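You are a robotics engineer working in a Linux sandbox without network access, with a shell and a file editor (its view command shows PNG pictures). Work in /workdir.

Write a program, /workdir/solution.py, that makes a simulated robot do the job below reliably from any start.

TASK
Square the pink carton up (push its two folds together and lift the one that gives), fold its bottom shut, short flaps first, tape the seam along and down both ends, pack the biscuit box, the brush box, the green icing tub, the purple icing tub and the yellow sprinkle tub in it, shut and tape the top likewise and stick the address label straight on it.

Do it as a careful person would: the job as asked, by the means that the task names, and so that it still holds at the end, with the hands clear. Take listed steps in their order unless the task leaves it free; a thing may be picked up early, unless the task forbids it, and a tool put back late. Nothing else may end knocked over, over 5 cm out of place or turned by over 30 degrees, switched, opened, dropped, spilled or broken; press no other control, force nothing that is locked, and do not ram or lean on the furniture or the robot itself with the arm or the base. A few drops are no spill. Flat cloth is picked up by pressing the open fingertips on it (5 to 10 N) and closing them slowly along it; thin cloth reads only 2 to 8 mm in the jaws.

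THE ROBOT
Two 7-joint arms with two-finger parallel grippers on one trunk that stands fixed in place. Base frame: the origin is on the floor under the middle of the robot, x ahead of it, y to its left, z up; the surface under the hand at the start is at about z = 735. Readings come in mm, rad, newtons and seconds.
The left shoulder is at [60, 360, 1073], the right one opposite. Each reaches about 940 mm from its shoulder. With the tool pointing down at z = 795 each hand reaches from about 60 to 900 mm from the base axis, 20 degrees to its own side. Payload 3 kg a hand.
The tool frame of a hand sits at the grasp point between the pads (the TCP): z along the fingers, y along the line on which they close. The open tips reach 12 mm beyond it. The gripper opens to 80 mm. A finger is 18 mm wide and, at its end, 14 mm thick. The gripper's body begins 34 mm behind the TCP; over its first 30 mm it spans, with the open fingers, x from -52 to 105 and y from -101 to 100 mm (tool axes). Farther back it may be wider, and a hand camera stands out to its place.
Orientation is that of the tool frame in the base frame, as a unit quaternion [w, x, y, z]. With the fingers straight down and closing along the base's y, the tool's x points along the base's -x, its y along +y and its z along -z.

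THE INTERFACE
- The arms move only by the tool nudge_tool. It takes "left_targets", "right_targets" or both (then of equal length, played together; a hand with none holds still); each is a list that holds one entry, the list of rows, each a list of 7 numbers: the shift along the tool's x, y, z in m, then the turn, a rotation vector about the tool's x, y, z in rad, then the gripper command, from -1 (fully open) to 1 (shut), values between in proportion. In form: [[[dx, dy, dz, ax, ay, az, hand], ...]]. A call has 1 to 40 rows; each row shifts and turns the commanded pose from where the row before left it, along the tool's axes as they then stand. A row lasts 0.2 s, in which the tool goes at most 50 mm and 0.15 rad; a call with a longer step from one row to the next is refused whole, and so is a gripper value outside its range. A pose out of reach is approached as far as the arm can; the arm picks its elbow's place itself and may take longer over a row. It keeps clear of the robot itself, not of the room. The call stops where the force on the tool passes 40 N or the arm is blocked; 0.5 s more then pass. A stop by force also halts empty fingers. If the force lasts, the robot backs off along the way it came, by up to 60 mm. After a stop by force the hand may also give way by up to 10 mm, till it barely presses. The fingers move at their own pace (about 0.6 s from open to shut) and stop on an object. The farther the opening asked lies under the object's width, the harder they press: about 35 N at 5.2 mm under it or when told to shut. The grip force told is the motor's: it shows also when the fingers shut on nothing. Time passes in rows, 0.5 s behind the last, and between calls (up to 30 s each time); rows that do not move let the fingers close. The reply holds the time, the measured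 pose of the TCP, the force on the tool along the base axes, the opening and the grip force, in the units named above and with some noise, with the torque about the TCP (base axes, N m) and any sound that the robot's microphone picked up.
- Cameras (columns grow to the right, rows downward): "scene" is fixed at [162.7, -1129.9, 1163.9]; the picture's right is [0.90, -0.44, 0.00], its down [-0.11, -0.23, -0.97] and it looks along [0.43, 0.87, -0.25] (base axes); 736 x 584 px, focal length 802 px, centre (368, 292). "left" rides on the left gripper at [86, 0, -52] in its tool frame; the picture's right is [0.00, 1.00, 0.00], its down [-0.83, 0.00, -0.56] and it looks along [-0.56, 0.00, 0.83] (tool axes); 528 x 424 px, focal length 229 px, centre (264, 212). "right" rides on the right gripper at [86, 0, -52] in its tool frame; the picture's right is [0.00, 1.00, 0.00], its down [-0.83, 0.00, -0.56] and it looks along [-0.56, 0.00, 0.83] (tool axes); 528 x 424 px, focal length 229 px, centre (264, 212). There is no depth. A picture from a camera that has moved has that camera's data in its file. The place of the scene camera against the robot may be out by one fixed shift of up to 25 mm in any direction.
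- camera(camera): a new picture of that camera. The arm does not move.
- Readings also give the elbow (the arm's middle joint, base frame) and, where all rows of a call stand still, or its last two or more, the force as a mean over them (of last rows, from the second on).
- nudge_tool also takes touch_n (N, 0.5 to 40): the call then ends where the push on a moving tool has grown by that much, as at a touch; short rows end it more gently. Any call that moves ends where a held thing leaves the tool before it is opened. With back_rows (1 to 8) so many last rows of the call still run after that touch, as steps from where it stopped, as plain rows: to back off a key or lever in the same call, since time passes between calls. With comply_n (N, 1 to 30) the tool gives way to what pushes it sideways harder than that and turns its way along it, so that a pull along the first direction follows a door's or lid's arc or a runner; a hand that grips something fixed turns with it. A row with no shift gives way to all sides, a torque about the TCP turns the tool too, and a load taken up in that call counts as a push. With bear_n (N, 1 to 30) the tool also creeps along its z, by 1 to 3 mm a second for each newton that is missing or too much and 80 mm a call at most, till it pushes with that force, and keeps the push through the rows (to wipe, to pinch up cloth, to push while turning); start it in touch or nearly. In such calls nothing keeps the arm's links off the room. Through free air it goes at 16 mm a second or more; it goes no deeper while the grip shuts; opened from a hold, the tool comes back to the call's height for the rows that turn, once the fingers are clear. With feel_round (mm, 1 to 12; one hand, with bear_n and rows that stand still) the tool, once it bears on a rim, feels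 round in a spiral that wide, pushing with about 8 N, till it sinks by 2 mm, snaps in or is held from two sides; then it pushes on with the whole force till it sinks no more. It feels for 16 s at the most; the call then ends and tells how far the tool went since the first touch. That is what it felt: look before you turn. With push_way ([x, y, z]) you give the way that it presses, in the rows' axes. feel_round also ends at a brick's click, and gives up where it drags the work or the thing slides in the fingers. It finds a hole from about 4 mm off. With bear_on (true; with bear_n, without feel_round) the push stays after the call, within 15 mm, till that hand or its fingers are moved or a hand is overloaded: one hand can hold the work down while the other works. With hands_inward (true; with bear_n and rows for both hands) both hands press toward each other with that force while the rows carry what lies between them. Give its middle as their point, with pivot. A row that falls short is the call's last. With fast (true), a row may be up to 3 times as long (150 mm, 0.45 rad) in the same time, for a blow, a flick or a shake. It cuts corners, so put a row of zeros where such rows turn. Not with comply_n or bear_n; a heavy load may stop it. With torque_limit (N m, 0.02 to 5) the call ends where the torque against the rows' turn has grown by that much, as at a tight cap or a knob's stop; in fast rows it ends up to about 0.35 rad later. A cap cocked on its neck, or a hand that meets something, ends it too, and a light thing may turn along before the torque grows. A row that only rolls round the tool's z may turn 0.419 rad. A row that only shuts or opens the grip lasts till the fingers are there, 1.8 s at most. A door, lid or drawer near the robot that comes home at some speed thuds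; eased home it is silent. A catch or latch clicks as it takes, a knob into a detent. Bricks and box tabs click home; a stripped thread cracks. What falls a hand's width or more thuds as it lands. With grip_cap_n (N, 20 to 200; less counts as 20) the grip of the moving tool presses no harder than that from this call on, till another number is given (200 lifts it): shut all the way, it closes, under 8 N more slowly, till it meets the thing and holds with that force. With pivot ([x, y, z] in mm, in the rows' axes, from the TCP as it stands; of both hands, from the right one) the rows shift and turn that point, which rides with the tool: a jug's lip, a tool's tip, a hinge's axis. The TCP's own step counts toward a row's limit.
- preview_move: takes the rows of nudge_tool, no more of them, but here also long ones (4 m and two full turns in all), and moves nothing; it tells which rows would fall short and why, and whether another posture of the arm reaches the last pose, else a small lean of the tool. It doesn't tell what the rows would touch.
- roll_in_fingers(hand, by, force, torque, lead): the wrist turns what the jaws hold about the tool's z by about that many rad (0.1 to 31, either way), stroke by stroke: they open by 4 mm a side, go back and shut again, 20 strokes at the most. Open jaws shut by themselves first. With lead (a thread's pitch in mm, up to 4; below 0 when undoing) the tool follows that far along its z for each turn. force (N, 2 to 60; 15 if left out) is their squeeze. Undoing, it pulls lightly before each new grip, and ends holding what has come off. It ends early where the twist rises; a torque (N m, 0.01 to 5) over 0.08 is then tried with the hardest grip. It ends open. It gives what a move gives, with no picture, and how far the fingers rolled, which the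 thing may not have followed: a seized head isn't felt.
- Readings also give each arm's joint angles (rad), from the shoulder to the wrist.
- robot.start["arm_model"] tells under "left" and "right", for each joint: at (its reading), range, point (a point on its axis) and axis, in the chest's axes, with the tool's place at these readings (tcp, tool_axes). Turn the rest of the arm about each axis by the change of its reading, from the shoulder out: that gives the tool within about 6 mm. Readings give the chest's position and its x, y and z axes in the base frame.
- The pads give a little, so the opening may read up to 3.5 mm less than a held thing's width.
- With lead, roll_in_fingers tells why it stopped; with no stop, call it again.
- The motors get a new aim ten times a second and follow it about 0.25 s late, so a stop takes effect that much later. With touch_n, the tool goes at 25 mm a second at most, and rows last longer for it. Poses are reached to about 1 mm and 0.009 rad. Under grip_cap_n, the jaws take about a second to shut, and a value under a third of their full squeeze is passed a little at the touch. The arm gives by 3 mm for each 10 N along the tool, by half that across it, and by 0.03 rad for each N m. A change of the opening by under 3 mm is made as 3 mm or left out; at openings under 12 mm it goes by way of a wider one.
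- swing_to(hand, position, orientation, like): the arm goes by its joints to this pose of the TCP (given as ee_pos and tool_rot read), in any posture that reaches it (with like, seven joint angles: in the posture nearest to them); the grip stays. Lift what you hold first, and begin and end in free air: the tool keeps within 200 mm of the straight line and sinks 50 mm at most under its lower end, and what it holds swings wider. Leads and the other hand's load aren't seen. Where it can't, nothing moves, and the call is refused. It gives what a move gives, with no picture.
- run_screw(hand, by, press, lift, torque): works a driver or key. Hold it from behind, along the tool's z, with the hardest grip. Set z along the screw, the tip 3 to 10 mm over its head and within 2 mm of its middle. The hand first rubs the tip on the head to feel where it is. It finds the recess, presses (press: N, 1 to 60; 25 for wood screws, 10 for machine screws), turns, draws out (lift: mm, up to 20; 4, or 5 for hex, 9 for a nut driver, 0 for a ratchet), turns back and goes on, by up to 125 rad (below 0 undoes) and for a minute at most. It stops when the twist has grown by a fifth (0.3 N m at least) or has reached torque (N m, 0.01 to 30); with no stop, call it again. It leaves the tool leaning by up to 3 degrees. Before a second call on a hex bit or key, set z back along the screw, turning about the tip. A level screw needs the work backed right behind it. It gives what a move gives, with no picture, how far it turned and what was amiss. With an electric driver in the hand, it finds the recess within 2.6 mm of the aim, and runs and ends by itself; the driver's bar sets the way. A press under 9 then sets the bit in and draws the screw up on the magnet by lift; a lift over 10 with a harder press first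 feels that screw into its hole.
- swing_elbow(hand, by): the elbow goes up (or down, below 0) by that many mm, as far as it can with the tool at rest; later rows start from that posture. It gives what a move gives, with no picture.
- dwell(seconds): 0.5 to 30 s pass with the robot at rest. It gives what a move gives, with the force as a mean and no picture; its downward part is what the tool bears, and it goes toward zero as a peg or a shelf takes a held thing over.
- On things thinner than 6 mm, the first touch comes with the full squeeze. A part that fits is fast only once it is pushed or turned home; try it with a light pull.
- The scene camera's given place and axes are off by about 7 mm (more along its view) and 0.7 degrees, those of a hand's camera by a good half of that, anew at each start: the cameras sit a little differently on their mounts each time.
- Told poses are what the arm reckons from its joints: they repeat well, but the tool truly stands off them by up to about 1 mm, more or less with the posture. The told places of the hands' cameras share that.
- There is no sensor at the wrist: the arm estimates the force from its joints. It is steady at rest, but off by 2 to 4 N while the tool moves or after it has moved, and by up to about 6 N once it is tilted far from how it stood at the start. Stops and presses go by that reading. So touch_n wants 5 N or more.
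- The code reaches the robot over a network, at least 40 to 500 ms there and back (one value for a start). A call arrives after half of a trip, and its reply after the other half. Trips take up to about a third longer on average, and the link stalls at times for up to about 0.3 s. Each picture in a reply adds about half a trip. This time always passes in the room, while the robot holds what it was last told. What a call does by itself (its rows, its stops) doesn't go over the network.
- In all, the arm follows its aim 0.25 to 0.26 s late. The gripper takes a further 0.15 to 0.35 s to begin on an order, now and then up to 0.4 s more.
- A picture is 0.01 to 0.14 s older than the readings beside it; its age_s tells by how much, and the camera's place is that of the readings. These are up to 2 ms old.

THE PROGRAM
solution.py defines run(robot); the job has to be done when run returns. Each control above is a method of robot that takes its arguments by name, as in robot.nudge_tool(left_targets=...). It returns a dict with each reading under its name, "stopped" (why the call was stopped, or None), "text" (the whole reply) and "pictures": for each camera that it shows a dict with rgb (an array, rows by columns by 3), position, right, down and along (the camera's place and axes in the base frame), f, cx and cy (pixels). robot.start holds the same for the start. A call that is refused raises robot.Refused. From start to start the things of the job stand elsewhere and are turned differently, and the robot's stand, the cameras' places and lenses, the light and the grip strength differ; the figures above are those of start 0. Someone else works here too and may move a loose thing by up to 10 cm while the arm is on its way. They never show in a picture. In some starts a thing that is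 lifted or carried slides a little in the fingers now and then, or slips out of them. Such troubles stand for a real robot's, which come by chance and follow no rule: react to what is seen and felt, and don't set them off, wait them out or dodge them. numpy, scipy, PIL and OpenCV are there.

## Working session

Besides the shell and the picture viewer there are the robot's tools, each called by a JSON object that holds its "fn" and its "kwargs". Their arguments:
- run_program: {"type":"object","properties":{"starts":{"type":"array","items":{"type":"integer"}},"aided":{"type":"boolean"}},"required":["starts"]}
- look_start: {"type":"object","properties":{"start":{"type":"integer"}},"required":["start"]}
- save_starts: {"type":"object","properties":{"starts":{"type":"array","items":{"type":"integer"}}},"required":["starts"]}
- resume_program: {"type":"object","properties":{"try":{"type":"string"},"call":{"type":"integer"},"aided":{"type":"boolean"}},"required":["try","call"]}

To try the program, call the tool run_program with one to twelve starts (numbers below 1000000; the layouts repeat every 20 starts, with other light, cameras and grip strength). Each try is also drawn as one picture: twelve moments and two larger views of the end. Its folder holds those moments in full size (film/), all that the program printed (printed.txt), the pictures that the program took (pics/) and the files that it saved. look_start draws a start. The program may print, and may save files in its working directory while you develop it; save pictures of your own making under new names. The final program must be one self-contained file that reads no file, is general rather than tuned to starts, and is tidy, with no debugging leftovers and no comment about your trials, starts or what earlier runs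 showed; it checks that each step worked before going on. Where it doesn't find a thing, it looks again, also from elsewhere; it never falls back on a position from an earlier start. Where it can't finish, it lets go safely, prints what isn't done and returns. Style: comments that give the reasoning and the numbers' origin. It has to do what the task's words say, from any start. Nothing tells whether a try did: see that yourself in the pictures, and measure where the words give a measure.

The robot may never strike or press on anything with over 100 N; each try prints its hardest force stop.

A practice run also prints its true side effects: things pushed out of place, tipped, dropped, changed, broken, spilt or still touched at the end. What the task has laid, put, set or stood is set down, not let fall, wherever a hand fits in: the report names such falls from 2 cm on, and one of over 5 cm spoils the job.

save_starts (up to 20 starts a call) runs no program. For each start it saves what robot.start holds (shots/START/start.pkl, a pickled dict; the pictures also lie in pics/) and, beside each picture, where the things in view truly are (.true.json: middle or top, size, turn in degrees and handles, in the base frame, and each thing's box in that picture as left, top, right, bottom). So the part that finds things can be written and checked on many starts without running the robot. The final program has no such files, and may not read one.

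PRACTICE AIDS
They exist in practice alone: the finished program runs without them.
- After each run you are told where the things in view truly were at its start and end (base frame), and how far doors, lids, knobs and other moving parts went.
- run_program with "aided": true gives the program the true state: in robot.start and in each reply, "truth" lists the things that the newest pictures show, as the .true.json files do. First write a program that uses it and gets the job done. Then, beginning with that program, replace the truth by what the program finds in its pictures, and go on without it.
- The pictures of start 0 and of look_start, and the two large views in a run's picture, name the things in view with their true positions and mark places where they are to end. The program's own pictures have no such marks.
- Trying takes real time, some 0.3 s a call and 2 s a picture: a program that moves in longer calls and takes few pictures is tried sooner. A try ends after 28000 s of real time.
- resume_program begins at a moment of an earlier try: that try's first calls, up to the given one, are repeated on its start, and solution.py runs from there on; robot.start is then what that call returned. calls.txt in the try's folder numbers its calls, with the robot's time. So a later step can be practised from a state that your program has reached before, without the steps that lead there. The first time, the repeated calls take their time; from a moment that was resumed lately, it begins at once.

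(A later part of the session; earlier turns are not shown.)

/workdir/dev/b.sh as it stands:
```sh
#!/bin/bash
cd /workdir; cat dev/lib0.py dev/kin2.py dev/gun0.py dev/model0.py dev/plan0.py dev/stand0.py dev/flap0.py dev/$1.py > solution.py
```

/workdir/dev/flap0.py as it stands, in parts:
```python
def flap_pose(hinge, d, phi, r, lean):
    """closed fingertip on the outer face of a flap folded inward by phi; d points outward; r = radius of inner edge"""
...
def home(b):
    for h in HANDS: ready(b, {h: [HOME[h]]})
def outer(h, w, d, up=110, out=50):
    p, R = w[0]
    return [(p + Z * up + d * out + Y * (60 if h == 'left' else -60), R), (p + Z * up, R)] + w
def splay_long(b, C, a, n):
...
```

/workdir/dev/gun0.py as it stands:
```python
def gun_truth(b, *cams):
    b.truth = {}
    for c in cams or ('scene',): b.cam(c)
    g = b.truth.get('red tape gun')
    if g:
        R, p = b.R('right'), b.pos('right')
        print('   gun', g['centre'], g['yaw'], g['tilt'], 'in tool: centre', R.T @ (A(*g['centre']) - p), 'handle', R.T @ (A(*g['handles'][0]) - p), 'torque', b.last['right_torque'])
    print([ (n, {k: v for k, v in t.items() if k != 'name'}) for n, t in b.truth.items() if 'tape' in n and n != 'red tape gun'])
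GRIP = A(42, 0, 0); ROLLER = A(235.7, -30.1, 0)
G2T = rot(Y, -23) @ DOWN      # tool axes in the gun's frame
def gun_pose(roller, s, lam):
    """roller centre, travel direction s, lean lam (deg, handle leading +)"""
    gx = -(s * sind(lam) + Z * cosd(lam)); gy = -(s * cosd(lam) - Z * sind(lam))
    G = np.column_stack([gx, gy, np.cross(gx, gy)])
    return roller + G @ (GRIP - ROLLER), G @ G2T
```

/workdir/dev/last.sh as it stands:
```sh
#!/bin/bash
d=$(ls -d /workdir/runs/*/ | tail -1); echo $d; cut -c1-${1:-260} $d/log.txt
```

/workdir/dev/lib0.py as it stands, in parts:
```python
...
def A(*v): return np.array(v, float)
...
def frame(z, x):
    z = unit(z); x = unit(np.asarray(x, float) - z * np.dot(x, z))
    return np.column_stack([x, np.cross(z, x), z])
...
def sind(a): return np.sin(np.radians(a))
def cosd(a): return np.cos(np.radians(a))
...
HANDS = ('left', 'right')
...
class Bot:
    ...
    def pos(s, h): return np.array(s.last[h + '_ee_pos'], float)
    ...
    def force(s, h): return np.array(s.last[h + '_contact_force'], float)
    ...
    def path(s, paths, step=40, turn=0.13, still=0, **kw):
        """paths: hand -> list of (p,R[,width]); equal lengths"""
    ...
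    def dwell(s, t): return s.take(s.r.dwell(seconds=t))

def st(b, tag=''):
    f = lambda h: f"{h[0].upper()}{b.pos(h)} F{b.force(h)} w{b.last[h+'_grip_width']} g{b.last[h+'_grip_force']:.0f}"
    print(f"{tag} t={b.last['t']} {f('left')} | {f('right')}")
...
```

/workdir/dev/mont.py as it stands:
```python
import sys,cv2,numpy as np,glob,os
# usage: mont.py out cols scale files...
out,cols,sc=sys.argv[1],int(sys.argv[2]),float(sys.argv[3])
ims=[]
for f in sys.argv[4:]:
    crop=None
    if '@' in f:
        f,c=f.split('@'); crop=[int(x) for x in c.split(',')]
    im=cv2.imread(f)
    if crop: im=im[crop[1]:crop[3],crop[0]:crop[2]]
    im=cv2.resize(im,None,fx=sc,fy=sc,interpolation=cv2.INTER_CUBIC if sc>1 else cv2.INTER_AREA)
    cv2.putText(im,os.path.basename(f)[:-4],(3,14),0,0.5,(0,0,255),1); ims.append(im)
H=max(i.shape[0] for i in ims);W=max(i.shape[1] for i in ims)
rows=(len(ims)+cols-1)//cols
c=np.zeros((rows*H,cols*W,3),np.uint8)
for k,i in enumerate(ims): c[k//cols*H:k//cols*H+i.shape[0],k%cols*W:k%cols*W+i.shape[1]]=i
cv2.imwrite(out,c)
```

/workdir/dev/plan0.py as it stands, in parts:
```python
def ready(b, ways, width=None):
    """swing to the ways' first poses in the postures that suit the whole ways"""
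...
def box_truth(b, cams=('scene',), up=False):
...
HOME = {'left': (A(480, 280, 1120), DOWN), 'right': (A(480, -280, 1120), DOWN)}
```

View /workdir/start0/pics/000_scene.png

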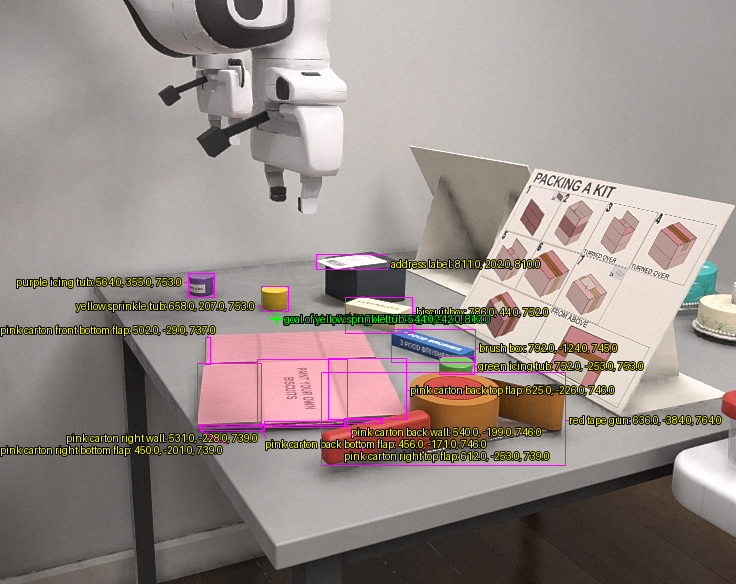

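View /workdir/runs/021_start4/film.png

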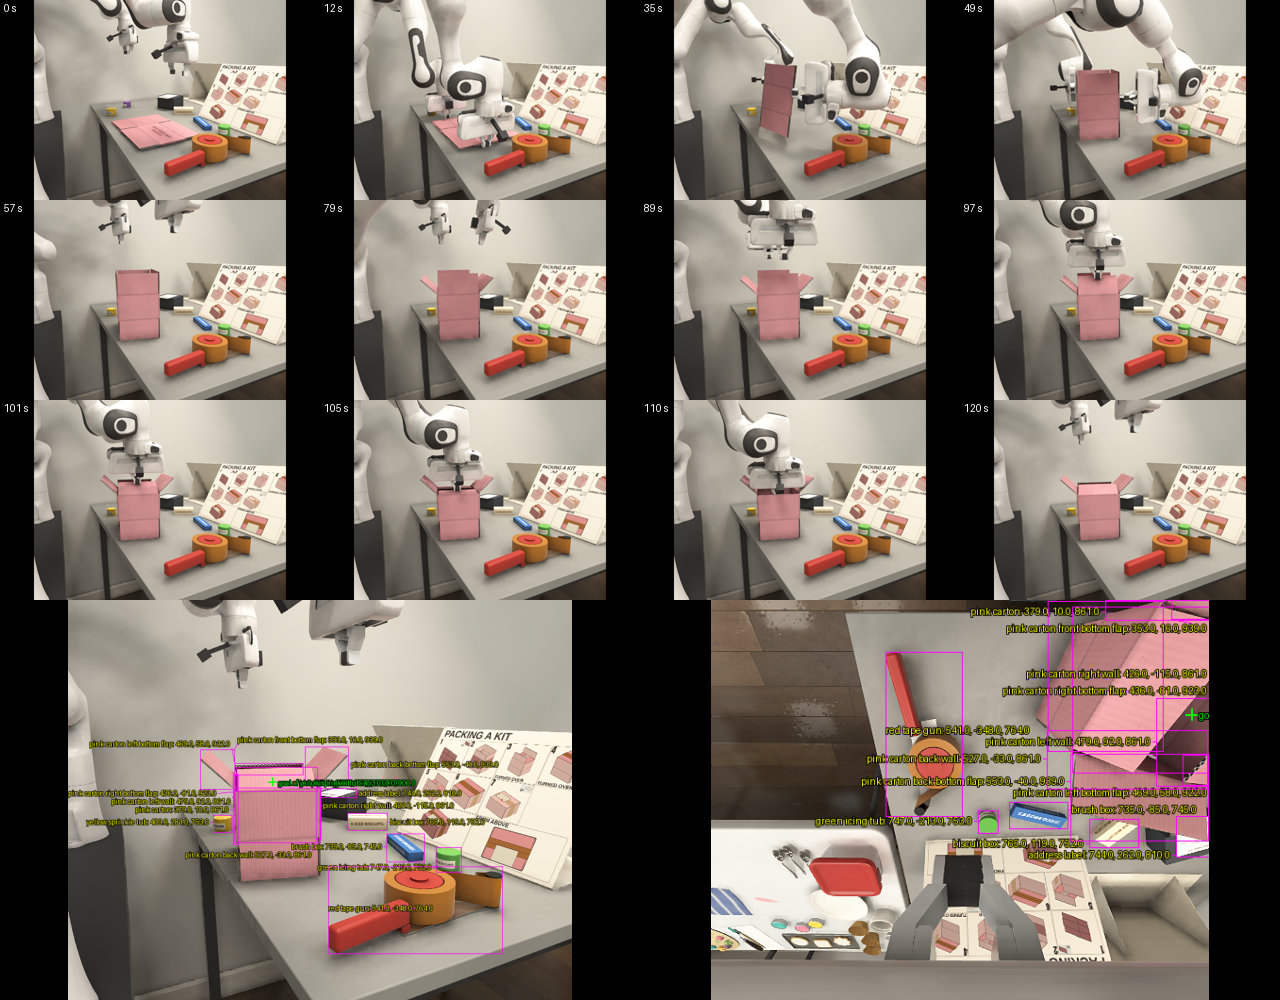

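```bash
cd /workdir; cat > dev/e13.py <<'EOF'
def run(robot):
    b = Bot(robot)
    C, a, n = box_truth(b)
    # jam test: long flaps onto 68 deg short flaps
    if n[1] < -0.05: n = -n
    ways = {}
    for h, d in (('left', n), ('right', -n)):
        H = C + d * 75
        w = [flap_pose(H, d, phi, r, 22) for phi, r in ((-50, 62), (-35, 62), (-20, 64), (0, 66), (10, 66), (20, 66), (35, 62), (50, 55), (65, 48), (78, 42), (89, 40))]
        ways[h] = outer(h, [(w[0][0] + d * 12, w[0][1])] + w, d, 110, 0)
    ready(b, ways)
    b.path({h: ways[h][1:3] for h in HANDS}, step=15); st(b)
    b.path({h: ways[h][3:6] for h in HANDS}, step=6, still=2); st(b); box_truth(b)
    for i in range(6, 14):
        b.path({h: ways[h][i:i + 1] for h in HANDS}, step=5, still=2); st(b); box_truth(b)
        if np.linalg.norm(b.force('left')) > 20: break
    b.dwell(25); st(b)
    b.path({h: [(b.pos(h) + Z * 50 + d * 30, None), (b.pos(h) + Z * 150 + d * 60, None)] for h, d in (('left', n), ('right', -n))}, step=10); st(b); box_truth(b)
    home(b); box_truth(b)
EOF
dev/b.sh e13
```

```text
(no output)
```

{"fn": "resume_program", "kwargs": {"try": "runs/021_start4", "call": 61, "aided": true}}

```text
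start 4: the program ran to its end; ended at 185 s after 28 calls; force stops 0; side effects: none; picture: runs/022_start4/film.png
truly, at the start (base frame, mm): pink carton middle [505.0, 48.0, 737.0], turned -88.0 degrees; biscuit box middle [765.0, 119.0, 752.0], turned -30.0 degrees; pink carton inside top [460.0, 46.0, 813.0], turned -88.0 degrees; brush box middle [735.0, -85.0, 745.0], turned -105.0 degrees; green icing tub middle [747.0, -213.0, 753.0], turned -69.0 degrees; purple icing tub middle [537.0, 416.0, 753.0], turned -84.0 degrees; yellow sprinkle tub middle [409.0, 281.0, 753.0], turned -60.0 degrees; address label middle [744.0, 262.0, 810.0], turned -62.0 degrees; pink carton back top flap middle [600.0, -98.0, 746.0], turned to 0.0 degrees (shut 90.0, open 0.0); pink carton right top flap middle [597.0, -128.0, 739.0], turned to -0.0 degrees (shut 90.0, open 0.0); pink carton back wall middle [511.0, -102.0, 746.0], turned to 178.0 degrees (shut 90.0, open 0.0); pink carton right wall middle [513.0, -132.0, 739.0], turned to 2.0 degrees (shut 90.0, open 0.0); pink carton back bottom flap middle [423.0, -106.0, 746.0], turned to 0.0 degrees (shut 90.0, open 0.0); pink carton right bottom flap middle [428.0, -136.0, 739.0], turned to -0.0 degrees (shut 90.0, open 0.0); pink carton front top flap middle [594.0, 52.0, 737.0], turned to 0.0 degrees (shut 90.0, open 0.0); red tape gun middle [541.0, -348.0, 764.0], turned 9.0 degrees
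truly, at the end (base frame, mm): pink carton middle [450.0, 86.0, 861.0], turned -111.0 degrees; biscuit box middle [765.0, 119.0, 752.0], turned -30.0 degrees; pink carton inside top [522.0, 59.0, 906.0], turned -111.0 degrees; brush box middle [735.0, -85.0, 745.0], turned -105.0 degrees; green icing tub middle [747.0, -213.0, 753.0], turned -69.0 degrees; purple icing tub middle [537.0, 416.0, 753.0], turned -84.0 degrees; yellow sprinkle tub middle [409.0, 281.0, 753.0], turned -60.0 degrees; address label middle [744.0, 262.0, 810.0], turned -62.0 degrees; pink carton left bottom flap middle [505.0, 109.0, 945.0], turned to 17.4 degrees (shut 90.0, open 0.0); pink carton front bottom flap middle [430.0, 93.0, 944.0], turned to -33.6 degrees (shut 90.0, open 0.0); pink carton right bottom flap middle [438.0, -85.0, 946.0], turned to -0.6 degrees (shut 90.0, open 0.0); pink carton back bottom flap middle [524.0, -65.0, 944.0], turned to -34.2 degrees (shut 90.0, open 0.0); pink carton left wall middle [515.0, 113.0, 861.0], turned to 40.1 degrees (shut 90.0, open 0.0); pink carton right wall middle [438.0, -85.0, 861.0], turned to 40.1 degrees (shut 90.0, open 0.0); pink carton back wall middle [504.0, -57.0, 861.0], turned to 139.9 degrees (shut 90.0, open 0.0); red tape gun middle [541.0, -348.0, 764.0], turned 9.0 degrees
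truly, parts that move: pink carton back top flap turns from 90 (shut) to 0 (open) degrees: 0 at the start, -6.4 to 1.5 on the way, -6.3 at the end; pink carton right top flap turns from 90 (shut) to 0 (open) degrees: -0 at the start, -0 to -0 on the way, -0 at the end; pink carton back wall turns from 90 (shut) to 0 (open) degrees: 178 at the start, 89.5 to 178 on the way, 139.9 at the end; pink carton right wall turns from 90 (shut) to 0 (open) degrees: 2 at the start, 2 to 90.5 on the way, 40.1 at the end; pink carton back bottom flap turns from 90 (shut) to 0 (open) degrees: 0 at the start, -90.5 to 0.1 on the way, -34.2 at the end; pink carton right bottom flap turns from 90 (shut) to 0 (open) degrees: -0 at the start, -5.5 to 2.4 on the way, -0.6 at the end; pink carton front top flap turns from 90 (shut) to 0 (open) degrees: 0 at the start, -1 to 0.2 on the way, -0.4 at the end; pink carton left bottom flap turns from 90 (shut) to 0 (open) degrees: 0 at the start, 0 to 44.7 on the way, 17.4 at the end
```

```bash
cd /workdir; dev/last.sh
```

```text
/workdir/runs/022_start4/
box [468.9  34.3 911.5] -98.0 90 bbf=-45.3 bw=97.1 fbf=-44.7 lbf=23.4 ltf=0.0 lw=82.9 rbf=-0.7 rw=82.9
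ready left -0.17 [0.66, -0.79, 0.19, 2.88, -0.15, 0.75, 0.77]
ready right -0.17 [0.17, 0.56, 0.37, 1.31, 0.04, 1.62, -2.48]
 t=129.4 L[315.1  55.5 953.9] F[-0.6  0.4  2. ] w0.0 g18 | R[622.3  12.6 953.1] F[ 1.1 -1.3  3. ] w0.0 g18
 t=132.4 L[357.8  49.8 980.1] F[-2.5  1.8 -0.2] w0.0 g19 | R[580.1  19.2 978.8] F[ 3.8 -1.6  1.5] w0.0 g19
box [468.7  35.7 914.5] -96.0 90 bbf=-21.2 btf=1.3 bw=99.6 fbf=-21.0 ftf=-0.5 lbf=23.4 lw=80.4 rbf=-0.7 rw=80.4
 t=134.8 L[378.5  46.4 986.5] F[-2.2  0.4 -0.4] w0.0 g18 | R[559.   21.3 985.7] F[ 2.  -2.4 -1.7] w0.0 g18
box [470.3  50.9 911.5] -98.0 90 bbf=-19.3 btf=1.2 bw=136.3 fbf=-18.9 lbf=23.4 lw=43.7 rbf=-0.7 rw=43.7
 t=136.7 L[389.9  44.9 985.7] F[-3.  -0.3 -1.4] w0.0 g18 | R[547.7  23.8 985.3] F[ 4.1 -1.8  1.7] w0.0 g19
box [469.6  50.5 911.5] -98.0 90 bbf=-19.3 btf=1.2 bw=147.5 fbf=-18.9 lbf=22.5 lw=32.5 rbf=-0.7 rw=32.5
 t=138.6 L[401.   42.9 983.5] F[-1.7  0.8 -0.1] w0.0 g18 | R[536.6  25.4 982.1] F[ 2.7 -0.2 -0.5] w0.0 g19
box [468.   49.7 912.5] -98.0 91 bbf=-19.3 btf=1.2 bw=156.1 fbf=-19.0 lbf=20.7 lw=23.9 rbf=-0.7 rw=23.9
 t=140.7 L[414.4  41.7 972.4] F[-1.7  1.6  0.4] w0.0 g18 | R[523.   27.5 971.9] F[ 3.2 -1.   0.2] w0.0 g19
box [467.9  54.5 913.5] -98.0 91 bbf=-19.3 btf=1.0 bw=163.9 fbf=-19.7 lbf=18.3 lw=16.0 rbf=-0.7 rw=16.0
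 t=142.8 L[421.4  40.6 958.1] F[-2.6  1.1  1. ] w0.0 g18 | R[516.   28.  956.6] F[ 0.2 -0.6  0.2] w0.0 g19
box [471.7  54.9 911.5] -98.0 90 bbf=-22.3 btf=0.7 bw=168.8 fbf=-22.1 lbf=17.0 lw=11.2 rbf=-0.6 rw=11.2
 t=144.7 L[423.5  40.7 944.6] F[-1.6  0.3  2.7] w0.0 g18 | R[515.2  27.8 944.2] F[ 3.2 -1.8  4.1] w0.0 g19
box [471.1  55.8 911.5] -98.0 90 bbf=-26.3 btf=-0.6 bw=169.9 fbf=-25.6 lbf=16.9 lw=10.0 rbf=-0.6 rw=10.0
 t=146.4 L[420.2  41.4 936.3] F[-3.7  4.   5.5] w0.0 g18 | R[518.6  26.9 936. ] F[ 4.1 -4.8  7.6] w0.0 g19
box [471.2  55.1 911.5] -97.0 90 bbf=-38.2 btf=-6.1 bw=177.7 fbf=-37.1 lbf=12.1 lw=2.2 rbf=-0.6 rw=2.2
 t=147.9 L[418.3  41.9 934. ] F[-6.3  5.1  8.7] w0.0 g18 | R[521.   26.7 934. ] F[ 8.6 -3.   8.8] w0.0 g19
box [472.   55.1 911.5] -97.0 90 bbf=-40.1 btf=-6.4 bw=178.0 fbf=-40.7 lbf=11.8 lw=2.0 rbf=-0.6 rw=2.0
 t=173.8 L[418.2  41.6 934. ] F[-6.6  4.5  8.8] w0.0 g18 | R[521.1  26.6 934. ] F[ 8.6 -3.2  8.9] w0.0 g18
 t=178.1 L[ 357.8   49.3 1085.8] F[-0.6  1.1 -1.8] w0.0 g18 | R[ 581.1   19.1 1084.9] F[ 0.9 -1.8  0.3] w0.0 g19
box [475.9  14.6 911.5] -111.0 90 bbf=-34.2 bw=139.9 fbf=-33.6 ftf=-0.4 lbf=17.4 lw=40.1 rbf=-0.6 rw=40.1
ready left 0.68 [0.2, -0.4, -0.01, 2.36, -0.0, 1.18, 0.19]
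ready right 0.68 [0.03, -0.4, 0.14, 2.36, 0.06, 1.18, 0.14]
box [475.9  14.6 911.5] -111.0 90 bbf=-34.2 bw=139.9 fbf=-33.6 lbf=17.4 lw=40.1 rbf=-0.6 rw=40.1
```

View /workdir/runs/022_start4/film.png

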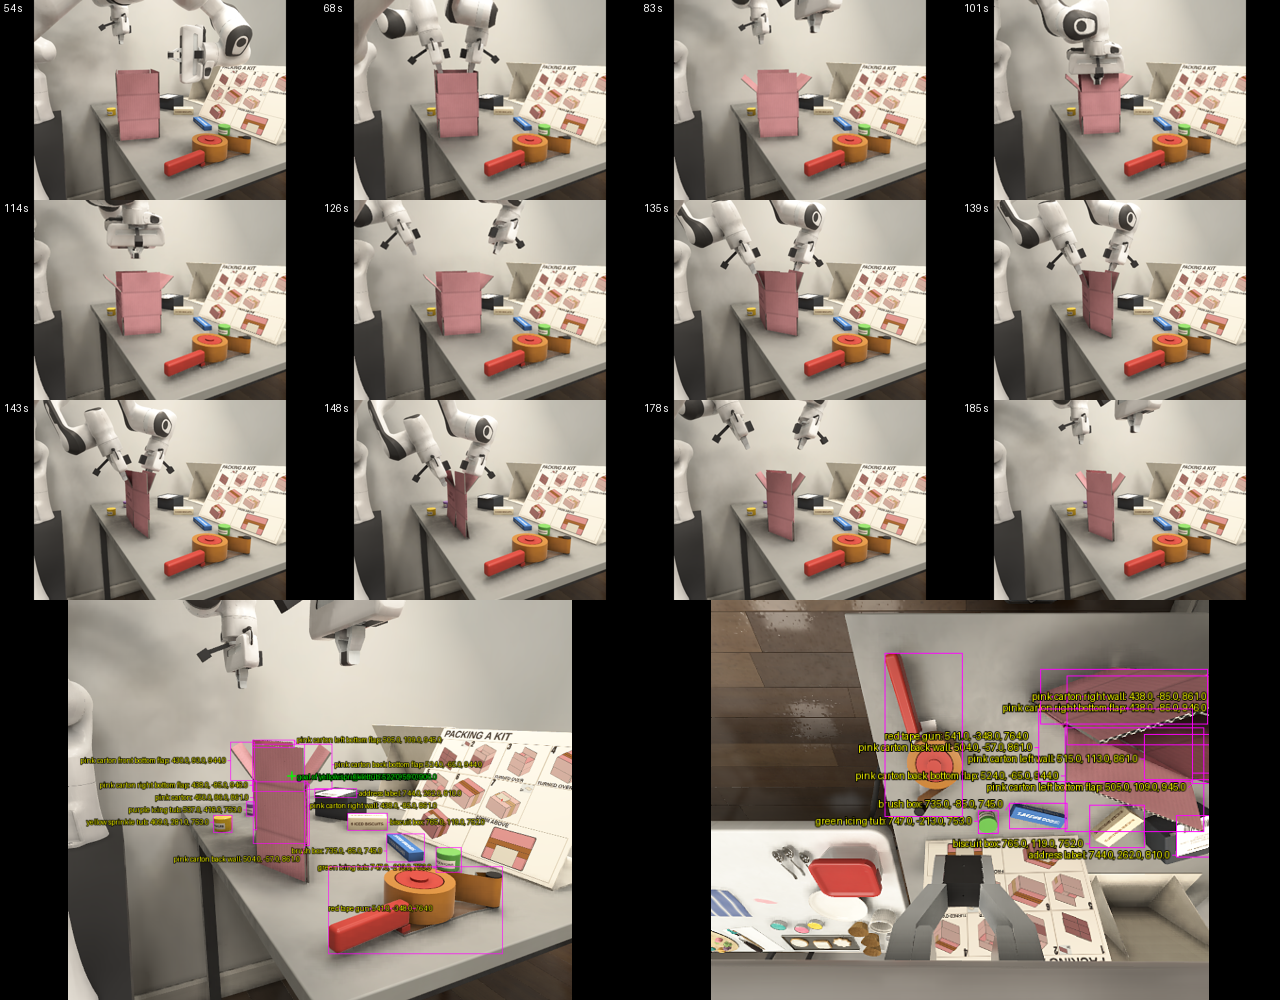

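```bash
cd /workdir; cat runs/022_start4/printed.txt | head -30; paste <(cat runs/021_start4/calls.txt) <(cat runs/022_start4/calls.txt) | head -70; ls runs/022_start4/film runs/022_start4/pics
```

```text
1 1.6 s nudge_tool	1 1.6 s nudge_tool
2 4.3 s swing_to	2 4.3 s swing_to
3 6.3 s nudge_tool	3 6.3 s nudge_tool
4 9.7 s swing_to	4 9.7 s swing_to
5 11.1 s nudge_tool	5 11.1 s nudge_tool
6 12.4 s nudge_tool	6 12.4 s nudge_tool
7 14.7 s nudge_tool	7 14.7 s nudge_tool
8 16.9 s nudge_tool	8 16.9 s nudge_tool
9 17.1 s camera	9 17.1 s camera
10 19.9 s nudge_tool	10 19.9 s nudge_tool
11 20.0 s camera	11 20.0 s camera
12 27.6 s nudge_tool	12 27.6 s nudge_tool
13 27.7 s camera	13 27.7 s camera
14 35.1 s nudge_tool	14 35.1 s nudge_tool
15 35.3 s camera	15 35.3 s camera
16 39.8 s nudge_tool	16 39.8 s nudge_tool
17 40.0 s camera	17 40.0 s camera
18 44.3 s nudge_tool	18 44.3 s nudge_tool
19 44.5 s camera	19 44.5 s camera
20 49.5 s nudge_tool	20 49.5 s nudge_tool
21 51.9 s nudge_tool	21 51.9 s nudge_tool
22 52.1 s camera	22 52.1 s camera
23 54.2 s swing_to	23 54.2 s swing_to
24 57.2 s swing_to	24 57.2 s swing_to
25 57.4 s camera	25 57.4 s camera
26 58.4 s nudge_tool	26 58.4 s nudge_tool
27 62.2 s swing_to	27 62.2 s swing_to
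28 66.0 s swing_to	28 65.7 s swing_to
29 68.6 s nudge_tool	29 68.4 s nudge_tool
30 73.1 s nudge_tool	30 72.8 s nudge_tool
31 76.8 s nudge_tool	31 76.5 s nudge_tool
32 78.8 s swing_to	32 78.7 s swing_to
33 82.7 s swing_to	33 82.6 s swing_to
34 82.9 s camera	34 82.8 s camera
35 86.5 s swing_to	35 86.4 s swing_to
36 89.3 s swing_to	36 89.2 s swing_to
37 91.8 s nudge_tool	37 91.7 s nudge_tool
38 93.2 s nudge_tool	38 93.2 s nudge_tool
39 93.4 s camera	39 93.4 s camera
40 95.1 s nudge_tool	40 95.1 s nudge_tool
41 95.3 s camera	41 95.3 s camera
42 97.0 s nudge_tool	42 97.0 s nudge_tool
43 97.2 s camera	43 97.2 s camera
44 98.9 s nudge_tool	44 98.9 s nudge_tool
45 99.1 s camera	45 99.1 s camera
46 100.8 s nudge_tool	46 100.8 s nudge_tool
47 101.0 s camera	47 101.0 s camera
48 102.7 s nudge_tool	48 102.7 s nudge_tool
49 102.9 s camera	49 102.9 s camera
50 104.6 s nudge_tool	50 104.6 s nudge_tool
51 104.8 s camera	51 104.7 s camera
52 106.3 s nudge_tool	52 106.3 s nudge_tool
53 106.5 s camera	53 106.5 s camera
54 108.0 s nudge_tool	54 108.0 s nudge_tool
55 108.2 s camera	55 108.2 s camera
56 109.7 s nudge_tool	56 109.7 s nudge_tool
57 109.9 s camera	57 109.9 s camera
58 113.6 s nudge_tool	58 113.6 s nudge_tool
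59 113.8 s camera	59 113.8 s camera
60 116.9 s swing_to	60 116.9 s swing_to
61 119.6 s swing_to	61 119.4 s swing_to
	62 119.6 s camera
	63 121.7 s swing_to
	64 126.1 s swing_to
	65 129.4 s nudge_tool
	66 132.4 s nudge_tool
	67 132.6 s camera
	68 134.8 s nudge_tool
	69 134.9 s camera
	70 136.7 s nudge_tool
runs/022_start4/film:
00_54s.png
01_68s.png
02_83s.png
03_101s.png
04_114s.png
05_126s.png
06_135s.png
07_139s.png
08_143s.png
09_148s.png
10_178s.png
11_185s.png

runs/022_start4/pics:
081_scene.json
081_scene.png
087_scene.json
087_scene.png
089_scene.json
089_scene.png
091_scene.json
091_scene.png
093_scene.json
093_scene.png
095_scene.json
095_scene.png
097_scene.json
097_scene.png
099_scene.json
099_scene.png
101_scene.json
101_scene.png
103_scene.json
103_scene.png
107_scene.json
107_scene.png
110_scene.json
110_scene.png
```

```bash
cd /workdir; cat >> dev/flap0.py <<'EOF'
def short_ways(C, a, peak):
    ways = {}
    for h, d in (('left', -a), ('right', a)):
        H = C + d * 105 - Z * 3.5
        tab = [(0, 70, 15), (15, 69, 15), (30, 67, 15), (45, 64, 15), (60, 61, 15), (74, 58, 15), (90, 58, 15), (105, 54, 12), (120, 54, 8), (130, 54, 5), (140, 55, 2), (peak, 56, 0)]
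        w = [flap_pose(H, d, phi, r, lean) for phi, r, lean in tab]
        ways[h] = outer(h, [(w[0][0] + d * 12, w[0][1])] + w, d, 60, 0)
    return ways
def long_ways(C, n):
    if n[1] < -0.05: n = -n
    ways = {}
    for h, d in (('left', n), ('right', -n)):
        H = C + d * 75
        w = [flap_pose(H, d, phi, r, 22) for phi, r in ((-50, 62), (-35, 62), (-20, 68), (0, 68), (10, 67), (20, 66), (35, 62), (50, 55), (65, 48), (78, 42), (89, 40))]
        ways[h] = outer(h, [(w[0][0] + d * 12, w[0][1])] + w, d, 110, 0)
    return ways, n
EOF
cat > dev/e13.py <<'EOF'
def run(robot):
    b = Bot(robot)
    C, a, n = box_truth(b)
    splay_long(b, C, a, n); home(b)
    C, a, n = box_truth(b)
    ready(b, short_ways(C, a, 148))
    C, a, n = box_truth(b); ways = short_ways(C, a, 148)
    b.path({h: ways[h][1:3] for h in HANDS}, step=15); st(b)
    for i, j in ((3, 6), (6, 9), (9, 12), (12, 13), (13, 14), (14, 15)):
        b.path({h: ways[h][i:j] for h in HANDS}, step=6, still=2); st(b); box_truth(b)
    b.path({h: ways[h][13:9:-1] + [(ways[h][10][0] + Z * 120, None)] for h in HANDS}, step=10); st(b); box_truth(b)
    b.dwell(10); box_truth(b)
    home(b)
    C, a, n = box_truth(b)
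    ready(b, long_ways(C, n)[0])
    C, a, n = box_truth(b); ways, n = long_ways(C, n)
    b.path({h: ways[h][1:3] for h in HANDS}, step=15); st(b)
    for i, j in ((3, 6), (6, 7), (7, 9), (9, 11), (11, 13), (13, 14)):
        b.path({h: ways[h][i:j] for h in HANDS}, step=5, still=2); st(b); box_truth(b)
        if np.linalg.norm(b.force('left')) > 20: break
    b.dwell(28); st(b)
    b.path({h: [(b.pos(h) + Z * 50 + d * 30, None), (b.pos(h) + Z * 150 + d * 60, None)] for h, d in (('left', n), ('right', -n))}, step=10); st(b); box_truth(b)
    home(b); box_truth(b)
EOF
dev/b.sh e13
```

```text
(no output)
```

{"fn": "resume_program", "kwargs": {"try": "runs/020_start4", "call": 24, "aided": true}}

```text
start 4: the program ran to its end; ended at 190 s after 55 calls; force stops 4, the hardest at 48 N; side effects: none; picture: runs/023_start4/film.png
truly, at the start (base frame, mm): pink carton middle [505.0, 48.0, 737.0], turned -88.0 degrees; biscuit box middle [765.0, 119.0, 752.0], turned -30.0 degrees; pink carton inside top [460.0, 46.0, 813.0], turned -88.0 degrees; brush box middle [735.0, -85.0, 745.0], turned -105.0 degrees; green icing tub middle [747.0, -213.0, 753.0], turned -69.0 degrees; purple icing tub middle [537.0, 416.0, 753.0], turned -84.0 degrees; yellow sprinkle tub middle [409.0, 281.0, 753.0], turned -60.0 degrees; address label middle [744.0, 262.0, 810.0], turned -62.0 degrees; pink carton back top flap middle [600.0, -98.0, 746.0], turned to 0.0 degrees (shut 90.0, open 0.0); pink carton right top flap middle [597.0, -128.0, 739.0], turned to -0.0 degrees (shut 90.0, open 0.0); pink carton back wall middle [511.0, -102.0, 746.0], turned to 178.0 degrees (shut 90.0, open 0.0); pink carton right wall middle [513.0, -132.0, 739.0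], turned to 2.0 degrees (shut 90.0, open 0.0); pink carton back bottom flap middle [423.0, -106.0, 746.0], turned to 0.0 degrees (shut 90.0, open 0.0); pink carton right bottom flap middle [428.0, -136.0, 739.0], turned to -0.0 degrees (shut 90.0, open 0.0); pink carton front top flap middle [594.0, 52.0, 737.0], turned to 0.0 degrees (shut 90.0, open 0.0); red tape gun middle [541.0, -348.0, 764.0], turned 9.0 degrees
truly, at the end (base frame, mm): pink carton middle [479.0, -75.0, 861.0], turned -105.0 degrees; biscuit box middle [765.0, 119.0, 752.0], turned -30.0 degrees; pink carton inside top [553.0, -95.0, 906.0], turned -105.0 degrees; brush box middle [735.0, -85.0, 745.0], turned -105.0 degrees; green icing tub middle [747.0, -213.0, 753.0], turned -69.0 degrees; purple icing tub middle [537.0, 416.0, 753.0], turned -84.0 degrees; yellow sprinkle tub middle [409.0, 281.0, 753.0], turned -60.0 degrees; address label middle [744.0, 262.0, 810.0], turned -62.0 degrees; pink carton right bottom flap middle [536.0, -166.0, 917.0], turned to 77.5 degrees (shut 90.0, open 0.0); pink carton front bottom flap middle [479.0, -75.0, 950.0], turned to -0.6 degrees (shut 90.0, open 0.0); pink carton right wall middle [525.0, -201.0, 861.0], turned to 87.3 degrees (shut 90.0, open 0.0); pink carton back bottom flap middle [645.0, -127.0, 945.0], turned to -31.7 degrees (shut 90.0, open 0.0); pink carton left bottom flap middle [569.0, -31.0, 916.0], turned to 78.4 degrees (shut 90.0, open 0.0); pink carton back wall middle [626.0, -122.0, 861.0], turned to 92.7 degrees (shut 90.0, open 0.0); pink carton right top flap middle [524.0, -201.0, 777.0], turned to -0.0 degrees (shut 90.0, open 0.0); red tape gun middle [541.0, -348.0, 764.0], turned 9.0 degrees
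truly, parts that move: pink carton back top flap turns from 90 (shut) to 0 (open) degrees: 0 at the start, 0 to 0.7 on the way, 0.5 at the end; pink carton right top flap turns from 90 (shut) to 0 (open) degrees: -0 at the start, -0 to -0 on the way, -0 at the end; pink carton back wall turns from 90 (shut) to 0 (open) degrees: 178 at the start, 89.5 to 178 on the way, 92.7 at the end; pink carton right wall turns from 90 (shut) to 0 (open) degrees: 2 at the start, 2 to 90.5 on the way, 87.3 at the end; pink carton back bottom flap turns from 90 (shut) to 0 (open) degrees: 0 at the start, -89.9 to 0 on the way, -31.7 at the end; pink carton right bottom flap turns from 90 (shut) to 0 (open) degrees: -0 at the start, -0 to 139.9 on the way, 77.5 at the end; pink carton front top flap turns from 90 (shut) to 0 (open) degrees: 0 at the start, -0.1 to 0.5 on the way, 0.5 at the end; pink carton left bottom flap turns from 90 (shut) to 0 (open) degrees: 0 at the start, 0 to 139.3 on the way, 78.4 at the end
```

```bash
cd /workdir; dev/last.sh
```

```text
/workdir/runs/023_start4/
box [454.1 -10.2 911.5] -105.0 90 bbf=0.0 bw=89.5 fbf=0.0 lbf=0.0 lw=90.5 rbf=-0.0 rtf=-0.0 rw=90.5
ready left 0.21 [0.96, -0.51, -0.15, 2.69, -0.26, 0.79, 0.73]
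ready right 0.21 [-0.78, 0.99, 1.62, 1.84, -0.8, 1.52, -1.85]
 t=73.1 L[330.3  22.4 928. ] F[0.9 1.7 5. ] w0.0 g18 | R[578.5 -43.4 927.8] F[-2.5 -3.4  6.2] w0.0 g19
ready left 0.68 [0.27, -0.4, -0.07, 2.36, -0.03, 1.18, 0.22]
ready right 0.68 [0.06, -0.4, 0.11, 2.36, 0.05, 1.18, 0.15]
box [453.9  -9.9 911.5] -104.0 90 bbf=-45.0 bw=91.1 fbf=-45.1 lbf=0.0 lw=88.9 rbf=-0.0 rw=88.9
ready left 0.30 [0.31, -0.23, 0.01, 2.41, 0.32, 0.97, -1.67]
ready right 0.30 [0.15, -0.52, 0.2, 2.68, 0.42, 0.87, -1.25]
box [453.9  -9.9 911.5] -104.0 90 bbf=-45.0 bw=91.1 fbf=-45.1 lbf=0.0 ltf=0.0 lw=88.9 rbf=-0.0 rw=88.9
 t=92.1 L[485.7 117.  987.7] F[-0.6 -0.4 -0.1] w0.0 g18 | R[ 422.6 -136.4  987.6] F[ 1.6 -0.5  2.2] w0.0 g19
 t=95.1 L[474.5  73.8 977.3] F[0.8 3.2 2.6] w0.0 g18 | R[432.9 -93.  977.2] F[ 1.2 -4.2  3.7] w0.0 g19
box [453.8  -9.2 911.5] -104.0 90 bbf=-45.0 bw=91.3 fbf=-45.1 lbf=30.5 ltf=0.0 lw=88.7 rbf=30.4 rw=88.7
 t=98.2 L[468.7  49.6 937.7] F[-1.4 -1.1  3.3] w0.0 g18 | R[439.2 -68.4 938.4] F[ 0.1 -0.2  3. ] w0.0 g19
box [453.8  -9.3 911.5] -104.0 90 bbf=-45.0 bw=91.4 fbf=-45.1 lbf=73.0 ltf=0.0 lw=88.6 rbf=72.2 rw=88.6
 t=100.7 L[469.2  52.6 907. ] F[-1.1 -2.7  3.9] w0.0 g18 | R[438.2 -72.1 906.9] F[2.5 2.7 2.6] w0.0 g19
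box [453.7  -9.4 911.5] -104.0 90 bbf=-45.0 bw=91.5 fbf=-45.1 lbf=115.2 ltf=0.0 lw=88.5 rbf=115.2 rw=88.5
 t=102.4 L[469.5  55.6 901.7] F[-2.5 -1.9  4.7] w0.0 g18 | R[437.7 -74.7 901.7] F[1.9 1.7 4. ] w0.0 g19
box [453.7  -9.7 911.5] -104.0 90 bbf=-45.0 bw=91.7 fbf=-45.1 lbf=124.6 ltf=0.0 lw=88.3 rbf=124.2 rw=88.3
 t=104.1 L[471.   58.  896.6] F[-2.6 -4.8  5.4] w0.0 g18 | R[437.2 -77.5 896.3] F[1.2 2.4 5.8] w0.0 g19
box [453.7  -9.7 911.5] -104.0 90 bw=91.7 fbf=-45.8 lbf=132.8 ltf=0.0 lw=88.3 rbf=132.8 rtf=-0.0 rw=88.3
 t=105.6 L[472.1  60.3 893. ] F[-2.5 -3.6  7.3] w0.0 g18 | R[436.9 -80.1 892.8] F[2.5 3.5 5.4] w0.0 g19
box [453.7  -9.5 911.5] -104.0 90 bbf=-51.9 bw=91.6 lbf=139.3 ltf=0.0 lw=88.4 rbf=139.9 rtf=-0.0 rw=88.4
 t=109.8 L[ 469.5   52.5 1035.2] F[-0.8 -1.5 -2.5] w0.0 g19 | R[ 438.5  -71.7 1035.2] F[ 0.3 -0.2  0. ] w0.0 g19
box [453.6  -9.9 911.5] -104.0 90 bbf=-45.0 bw=91.9 fbf=-45.1 lbf=78.0 ltf=0.0 lw=88.1 rbf=78.0 rw=88.1
box [453.6  -9.9 911.5] -104.0 90 bbf=-45.0 bw=91.9 fbf=-45.1 lbf=78.0 ltf=0.0 lw=88.1 rbf=78.0 rw=88.1
ready left 0.68 [0.05, -0.4, 0.12, 2.36, 0.05, 1.18, 0.15]
ready right 0.68 [0.01, -0.41, 0.16, 2.36, 0.07, 1.18, 0.13]
box [453.6  -9.9 911.5] -104.0 90 bbf=-45.0 bw=91.9 fbf=-45.1 lbf=78.0 lw=88.1 rbf=78.0 rw=88.1
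ready left -0.17 [0.93, -0.73, -0.01, 2.85, -0.36, 0.75, 0.9]
ready right -0.17 [0.02, 0.39, 0.42, 1.57, 0.08, 1.52, -2.49]
box [453.6  -9.9 911.5] -104.0 90 bbf=-45.0 btf=0.5 bw=91.9 fbf=-45.1 lbf=78.0 lw=88.1 rbf=78.0 rw=88.1
 t=136.8 L[302.9  28.3 953.6] F[-1.2 -0.1  2.4] w0.0 g18 | R[603.7 -46.6 953.5] F[ 0.  -1.9  3.1] w0.0 g19
 t=140.3 L[343.2  18.2 982.8] F[-1.3  0.7 -1.1] w0.0 g18 | R[563.  -36.9 983.5] F[ 1.2 -1.6 -0.4] w0.0 g19
box [453.2  -9.2 918.5] -102.0 90 bbf=-21.9 btf=0.5 bw=95.0 fbf=-21.3 lbf=77.9 lw=85.0 rbf=78.0 rw=85.0
 t=142.6 L[364.   12.5 987.2] F[-6.7  2.2 -0.5] w0.0 g18 | R[542.8 -31.7 989.4] F[ 5.7 -2.1  0.5] w0.0 g18
box [455.3 -45.  956.5] -104.0 81 bbf=-21.0 btf=0.5 bw=92.8 fbf=-1.1 ftf=0.5 lbf=77.7 lw=87.2 rbf=77.8
   >> stopped in row 6 (right hand): the force on the tool passed its limit at 48 N (the readings are from after the stop); the commanded pose is now the measured one
 t=144.6 L[370.6  10.9 980.1] F[-4.4  1.9 -0.1] w0.0 g18 | R[542.1 -36.6 991.4] F[ 5.7 -2.2 -1.1] w0.0 g18
box [472.8 -48.1 922.5] -105.0 70 bbf=-28.8 btf=0.5 bw=90.2 fbf=13.5 lbf=78.5 ltf=0.0 lw=89.8 rbf=77.8 rw=89.8
   >> stopped in row 5 (right hand): the force on the tool passed its limit at 47 N (the readings are from after the stop); the commanded pose is now the measured one
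 t=146.5 L[372.5  10.1 972.1] F[-4.9  2.3 -0.6] w0.0 g18 | R[542.5 -39.2 988.8] F[ 5.  -1.2  1.2] w0.0 g0
box [472.8 -57.1 918.5] -105.0 69 bbf=-28.9 btf=0.5 bw=90.2 fbf=13.8 lbf=78.8 ltf=0.0 lw=89.8 rbf=78.0 rw=89.8
   >> stopped in row 6 (right hand): the force on the tool passed its limit at 43 N (the readings are from after the stop); the commanded pose is now the measured one
 t=148.6 L[374.3   8.9 955.4] F[-4.7  1.4 -0.8] w0.0 g18 | R[542.3 -40.4 979.4] F[ 7.3 -3.8  1. ] w0.0 g0
box [475.5 -69.3 907.5] -106.0 66 bbf=-29.9 btf=0.5 bw=90.2 fbf=14.0 lbf=79.1 ltf=0.0 lw=89.8 rbf=78.0 rw=89.8
   >> stopped in row 7 (right hand): the force on the tool passed its limit at 45 N (the readings are from after the stop); the commanded pose is now the measured one
 t=150.8 L[375.5   8.9 938.2] F[-5.6  0.9 -0.9] w0.0 g18 | R[541.8 -40.9 969.2] F[ 6.2 -1.9  3.6] w0.0 g0
box [474.5 -75.2 899.5] -106.0 65 bbf=-29.8 btf=0.5 bw=90.2 fbf=13.7 lbf=78.6 ltf=0.0 lw=89.9 rbf=78.1 rw=89.9
 t=179.8 L[375.4   8.8 938.5] F[-5.6  1.2 -1. ] w0.0 g18 | R[541.5 -41.1 969.1] F[ 6.4 -2.3  3.9] w0.0 g0
 t=183.8 L[ 316.    22.6 1089.9] F[-0.4  1.1 -0.8] w0.0 g18 | R[ 599.2  -56.3 1118.4] F[ 1.7 -0.2  0.9] w0.0 g0
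box [551.9 -98.2 911.5] -105.0 90 bbf=-31.7 bw=92.7 fbf=-0.6 lbf=78.4 ltf=0.0 lw=87.3 rbf=77.5 rw=87.3
ready left 0.68 [0.27, -0.4, -0.07, 2.36, -0.03, 1.18, 0.22]
ready right 0.68 [0.06, -0.4, 0.11, 2.36, 0.05, 1.18, 0.15]
box [551.9 -98.2 911.5] -105.0 90 bbf=-31.7 bw=92.7 fbf=-0.6 lbf=78.4 rbf=77.5 rtf=-0.0 rw=87.3
```

```bash
cd /workdir; ls runs/023_start4/pics runs/023_start4/film | tr '\n' ' '; python3 dev/mont.py v/m.png 3 0.6 $(ls runs/023_start4/pics/*scene.png | tail -9 | head -6)
```

```text
runs/023_start4/film: 00_54s.png 01_73s.png 02_83s.png 03_95s.png 04_101s.png 05_106s.png 06_121s.png 07_133s.png 08_143s.png 09_149s.png 10_180s.png 11_190s.png  runs/023_start4/pics: 034_scene.json 034_scene.png 046_scene.json 046_scene.png 050_scene.json 050_scene.png 054_scene.json 054_scene.png 056_scene.json 056_scene.png 058_scene.json 058_scene.png 060_scene.json 060_scene.png 062_scene.json 062_scene.png 064_scene.json 064_scene.png 066_scene.json 066_scene.png 069_scene.json 069_scene.png 072_scene.json 072_scene.png 076_scene.json 076_scene.png 079_scene.json 079_scene.png 081_scene.json 081_scene.png 083_scene.json 083_scene.png 085_scene.json 085_scene.png 087_scene.json 087_scene.png 089_scene.json 089_scene.png 093_scene.json 093_scene.png 096_scene.json 096_scene.png 
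```

View /workdir/v/m.png

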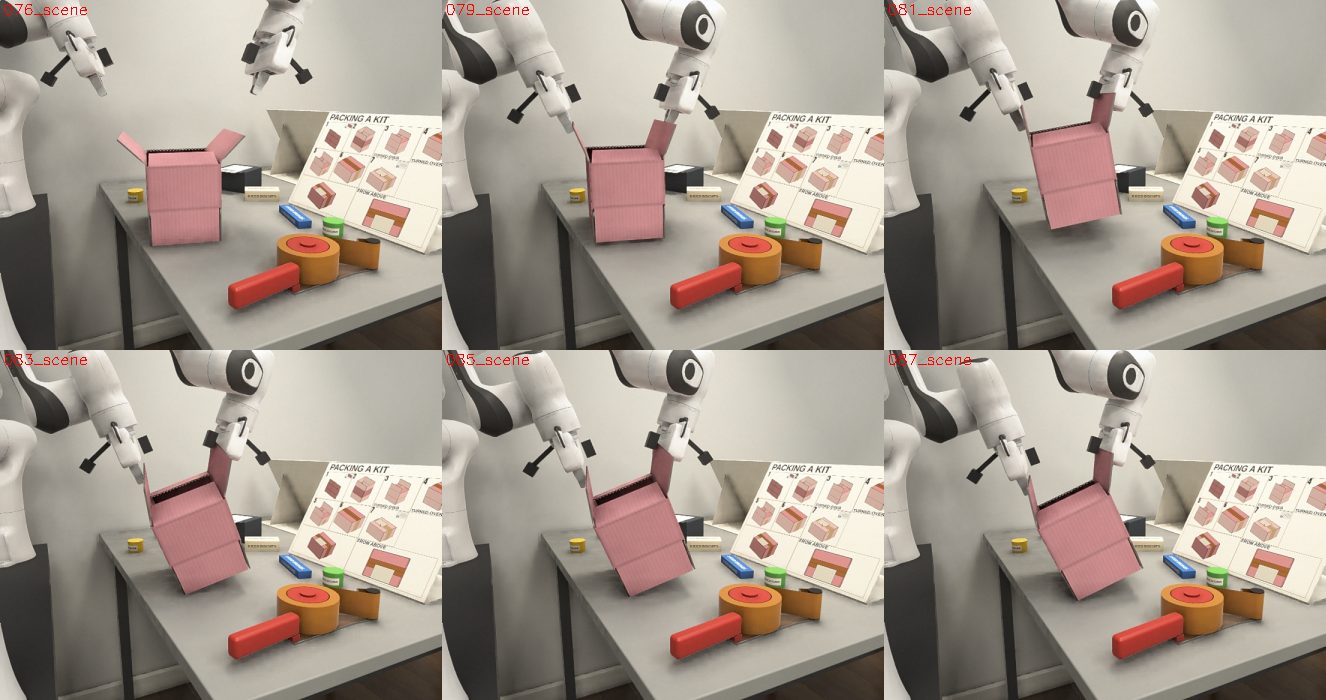

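```bash
cd /workdir; cat > dev/flap0.py <<'EOF'
def both(b, w, **kw): return b.path({'left': [s[0] for s in w], 'right': [s[1] for s in w]}, **kw)
def home(b):
    for h in HANDS: ready(b, {h: [HOME[h]]})
def outer(h, w, d, up=110, out=50):
    p, R = w[0]
    return [(p + Z * up + d * out + Y * (60 if h == 'left' else -60), R), (p + Z * up, R)] + w
def edge(hinge, d, inward, up, lean, side=-1):
    """fingertip's inner (side -1) or outer edge at this place from the hinge; d points outward"""
    R = frame(-Z * cosd(lean) - d * sind(lean), d)
    return hinge - d * inward + Z * up - R @ A(9 * side, 0, 12.4), R
def polar(hinge, d, phi, r, lean, side=-1, off=0):
    return edge(hinge, d, r * sind(phi) - off * cosd(phi), r * cosd(phi) + off * sind(phi), lean, side)
def near_far(n):
    if n[1] < -0.05 or (abs(n[1]) <= 0.05 and n[0] > 0): n = -n
    return (('left', n), ('right', -n))
def splay_ways(C, n):
    return {h: outer(h, [polar(C + d * 75, d, -k, 60, 12, 1) for k in (-8, *range(10, 91, 10))], d, 60) for h, d in near_far(n)}
def splay_long(b):
    C, a, n = box_truth(b)
    ready(b, splay_ways(C, n), 0)
    C, a, n = box_truth(b); ways = splay_ways(C, n)
    b.path({h: ways[h][1:3] for h in HANDS}, step=15)
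    b.path({h: ways[h][3:] for h in HANDS}, step=8); st(b)
    b.path({h: ways[h][:5:-1] + [(ways[h][6][0] + Z * 130, None)] for h in HANDS}, step=15)
def short_ways(C, a):
    ways = {}
    for h, d in (('left', -a), ('right', a)):
        H = C + d * 105 - Z * 3.5
        w = [edge(H, d, -14, 70, 12)] + [polar(H, d, phi, r, 12, -1, 1) for phi, r in ((0, 70), (15, 69), (30, 67), (45, 64), (60, 61), (77, 58))]
        w += [polar(H, d, phi, r, lean, 1) for phi, r, lean in ((90, 40, 12), (105, 39, 10), (120, 39, 7), (132, 39, 4), (142, 40, 2), (150, 41, 0), (157, 41, 0))]
        ways[h] = outer(h, w, d, 60, 0)
    return ways
def fold_short(b):
    C, a, n = box_truth(b)
    ready(b, short_ways(C, a), 50)
    C, a, n = box_truth(b); ways = short_ways(C, a)
    b.path({h: ways[h][1:3] for h in HANDS}, step=15); st(b)
    for i, j in ((3, 6), (6, 10), (10, 13), (13, 15), (15, 16)):
        b.path({h: ways[h][i:j] for h in HANDS}, step=6, still=2); st(b); box_truth(b)
    b.path({h: ways[h][14:8:-1] + [(ways[h][9][0] + Z * 120, None)] for h in HANDS}, step=10); st(b); box_truth(b)
def long_ways(C, n):
    ways = {}
    for h, d in near_far(n):
        H = C + d * 75
        w = [edge(H, d, -70, 40, 0)] + [edge(H, d, 75 * sind(phi) - 3, 75 * cosd(phi) - 12 - (phi + 45) / 8, 0) for phi in (-45, -30, -15, 0)]
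        w += [polar(H, d, phi, r, lean, -1, 2) for phi, r, lean in ((10, 56, 2), (20, 54, 5), (35, 50, 9), (50, 46, 13), (65, 42, 16), (74, 40, 16))]
        w += [polar(H, d, 90, 21, 16, 1, 2)]
        ways[h] = outer(h, w, d, 110, 0)
    return ways
def fold_long(b):
    C, a, n = box_truth(b)
    ready(b, long_ways(C, n), 80)
    C, a, n = box_truth(b); ways = long_ways(C, n)
    b.path({h: ways[h][1:3] for h in HANDS}, step=15); st(b)
    for i, j in ((3, 6), (6, 8), (8, 10), (10, 12), (12, 14)):
        rep = b.path({h: ways[h][i:j] for h in HANDS}, step=5, still=2); st(b); box_truth(b)
        if rep['stopped']: break
    b.dwell(5); st(b)
    b.path({h: ways[h][12:9:-1] + [(ways[h][10][0] + Z * 120, None)] for h in HANDS}, step=10); st(b); box_truth(b)
EOF
cat > dev/e13.py <<'EOF'
def run(robot):
    b = Bot(robot)
    splay_long(b); home(b)
    fold_short(b); home(b)
    fold_long(b); home(b); box_truth(b)
EOF
dev/b.sh e13
```

```text
(no output)
```

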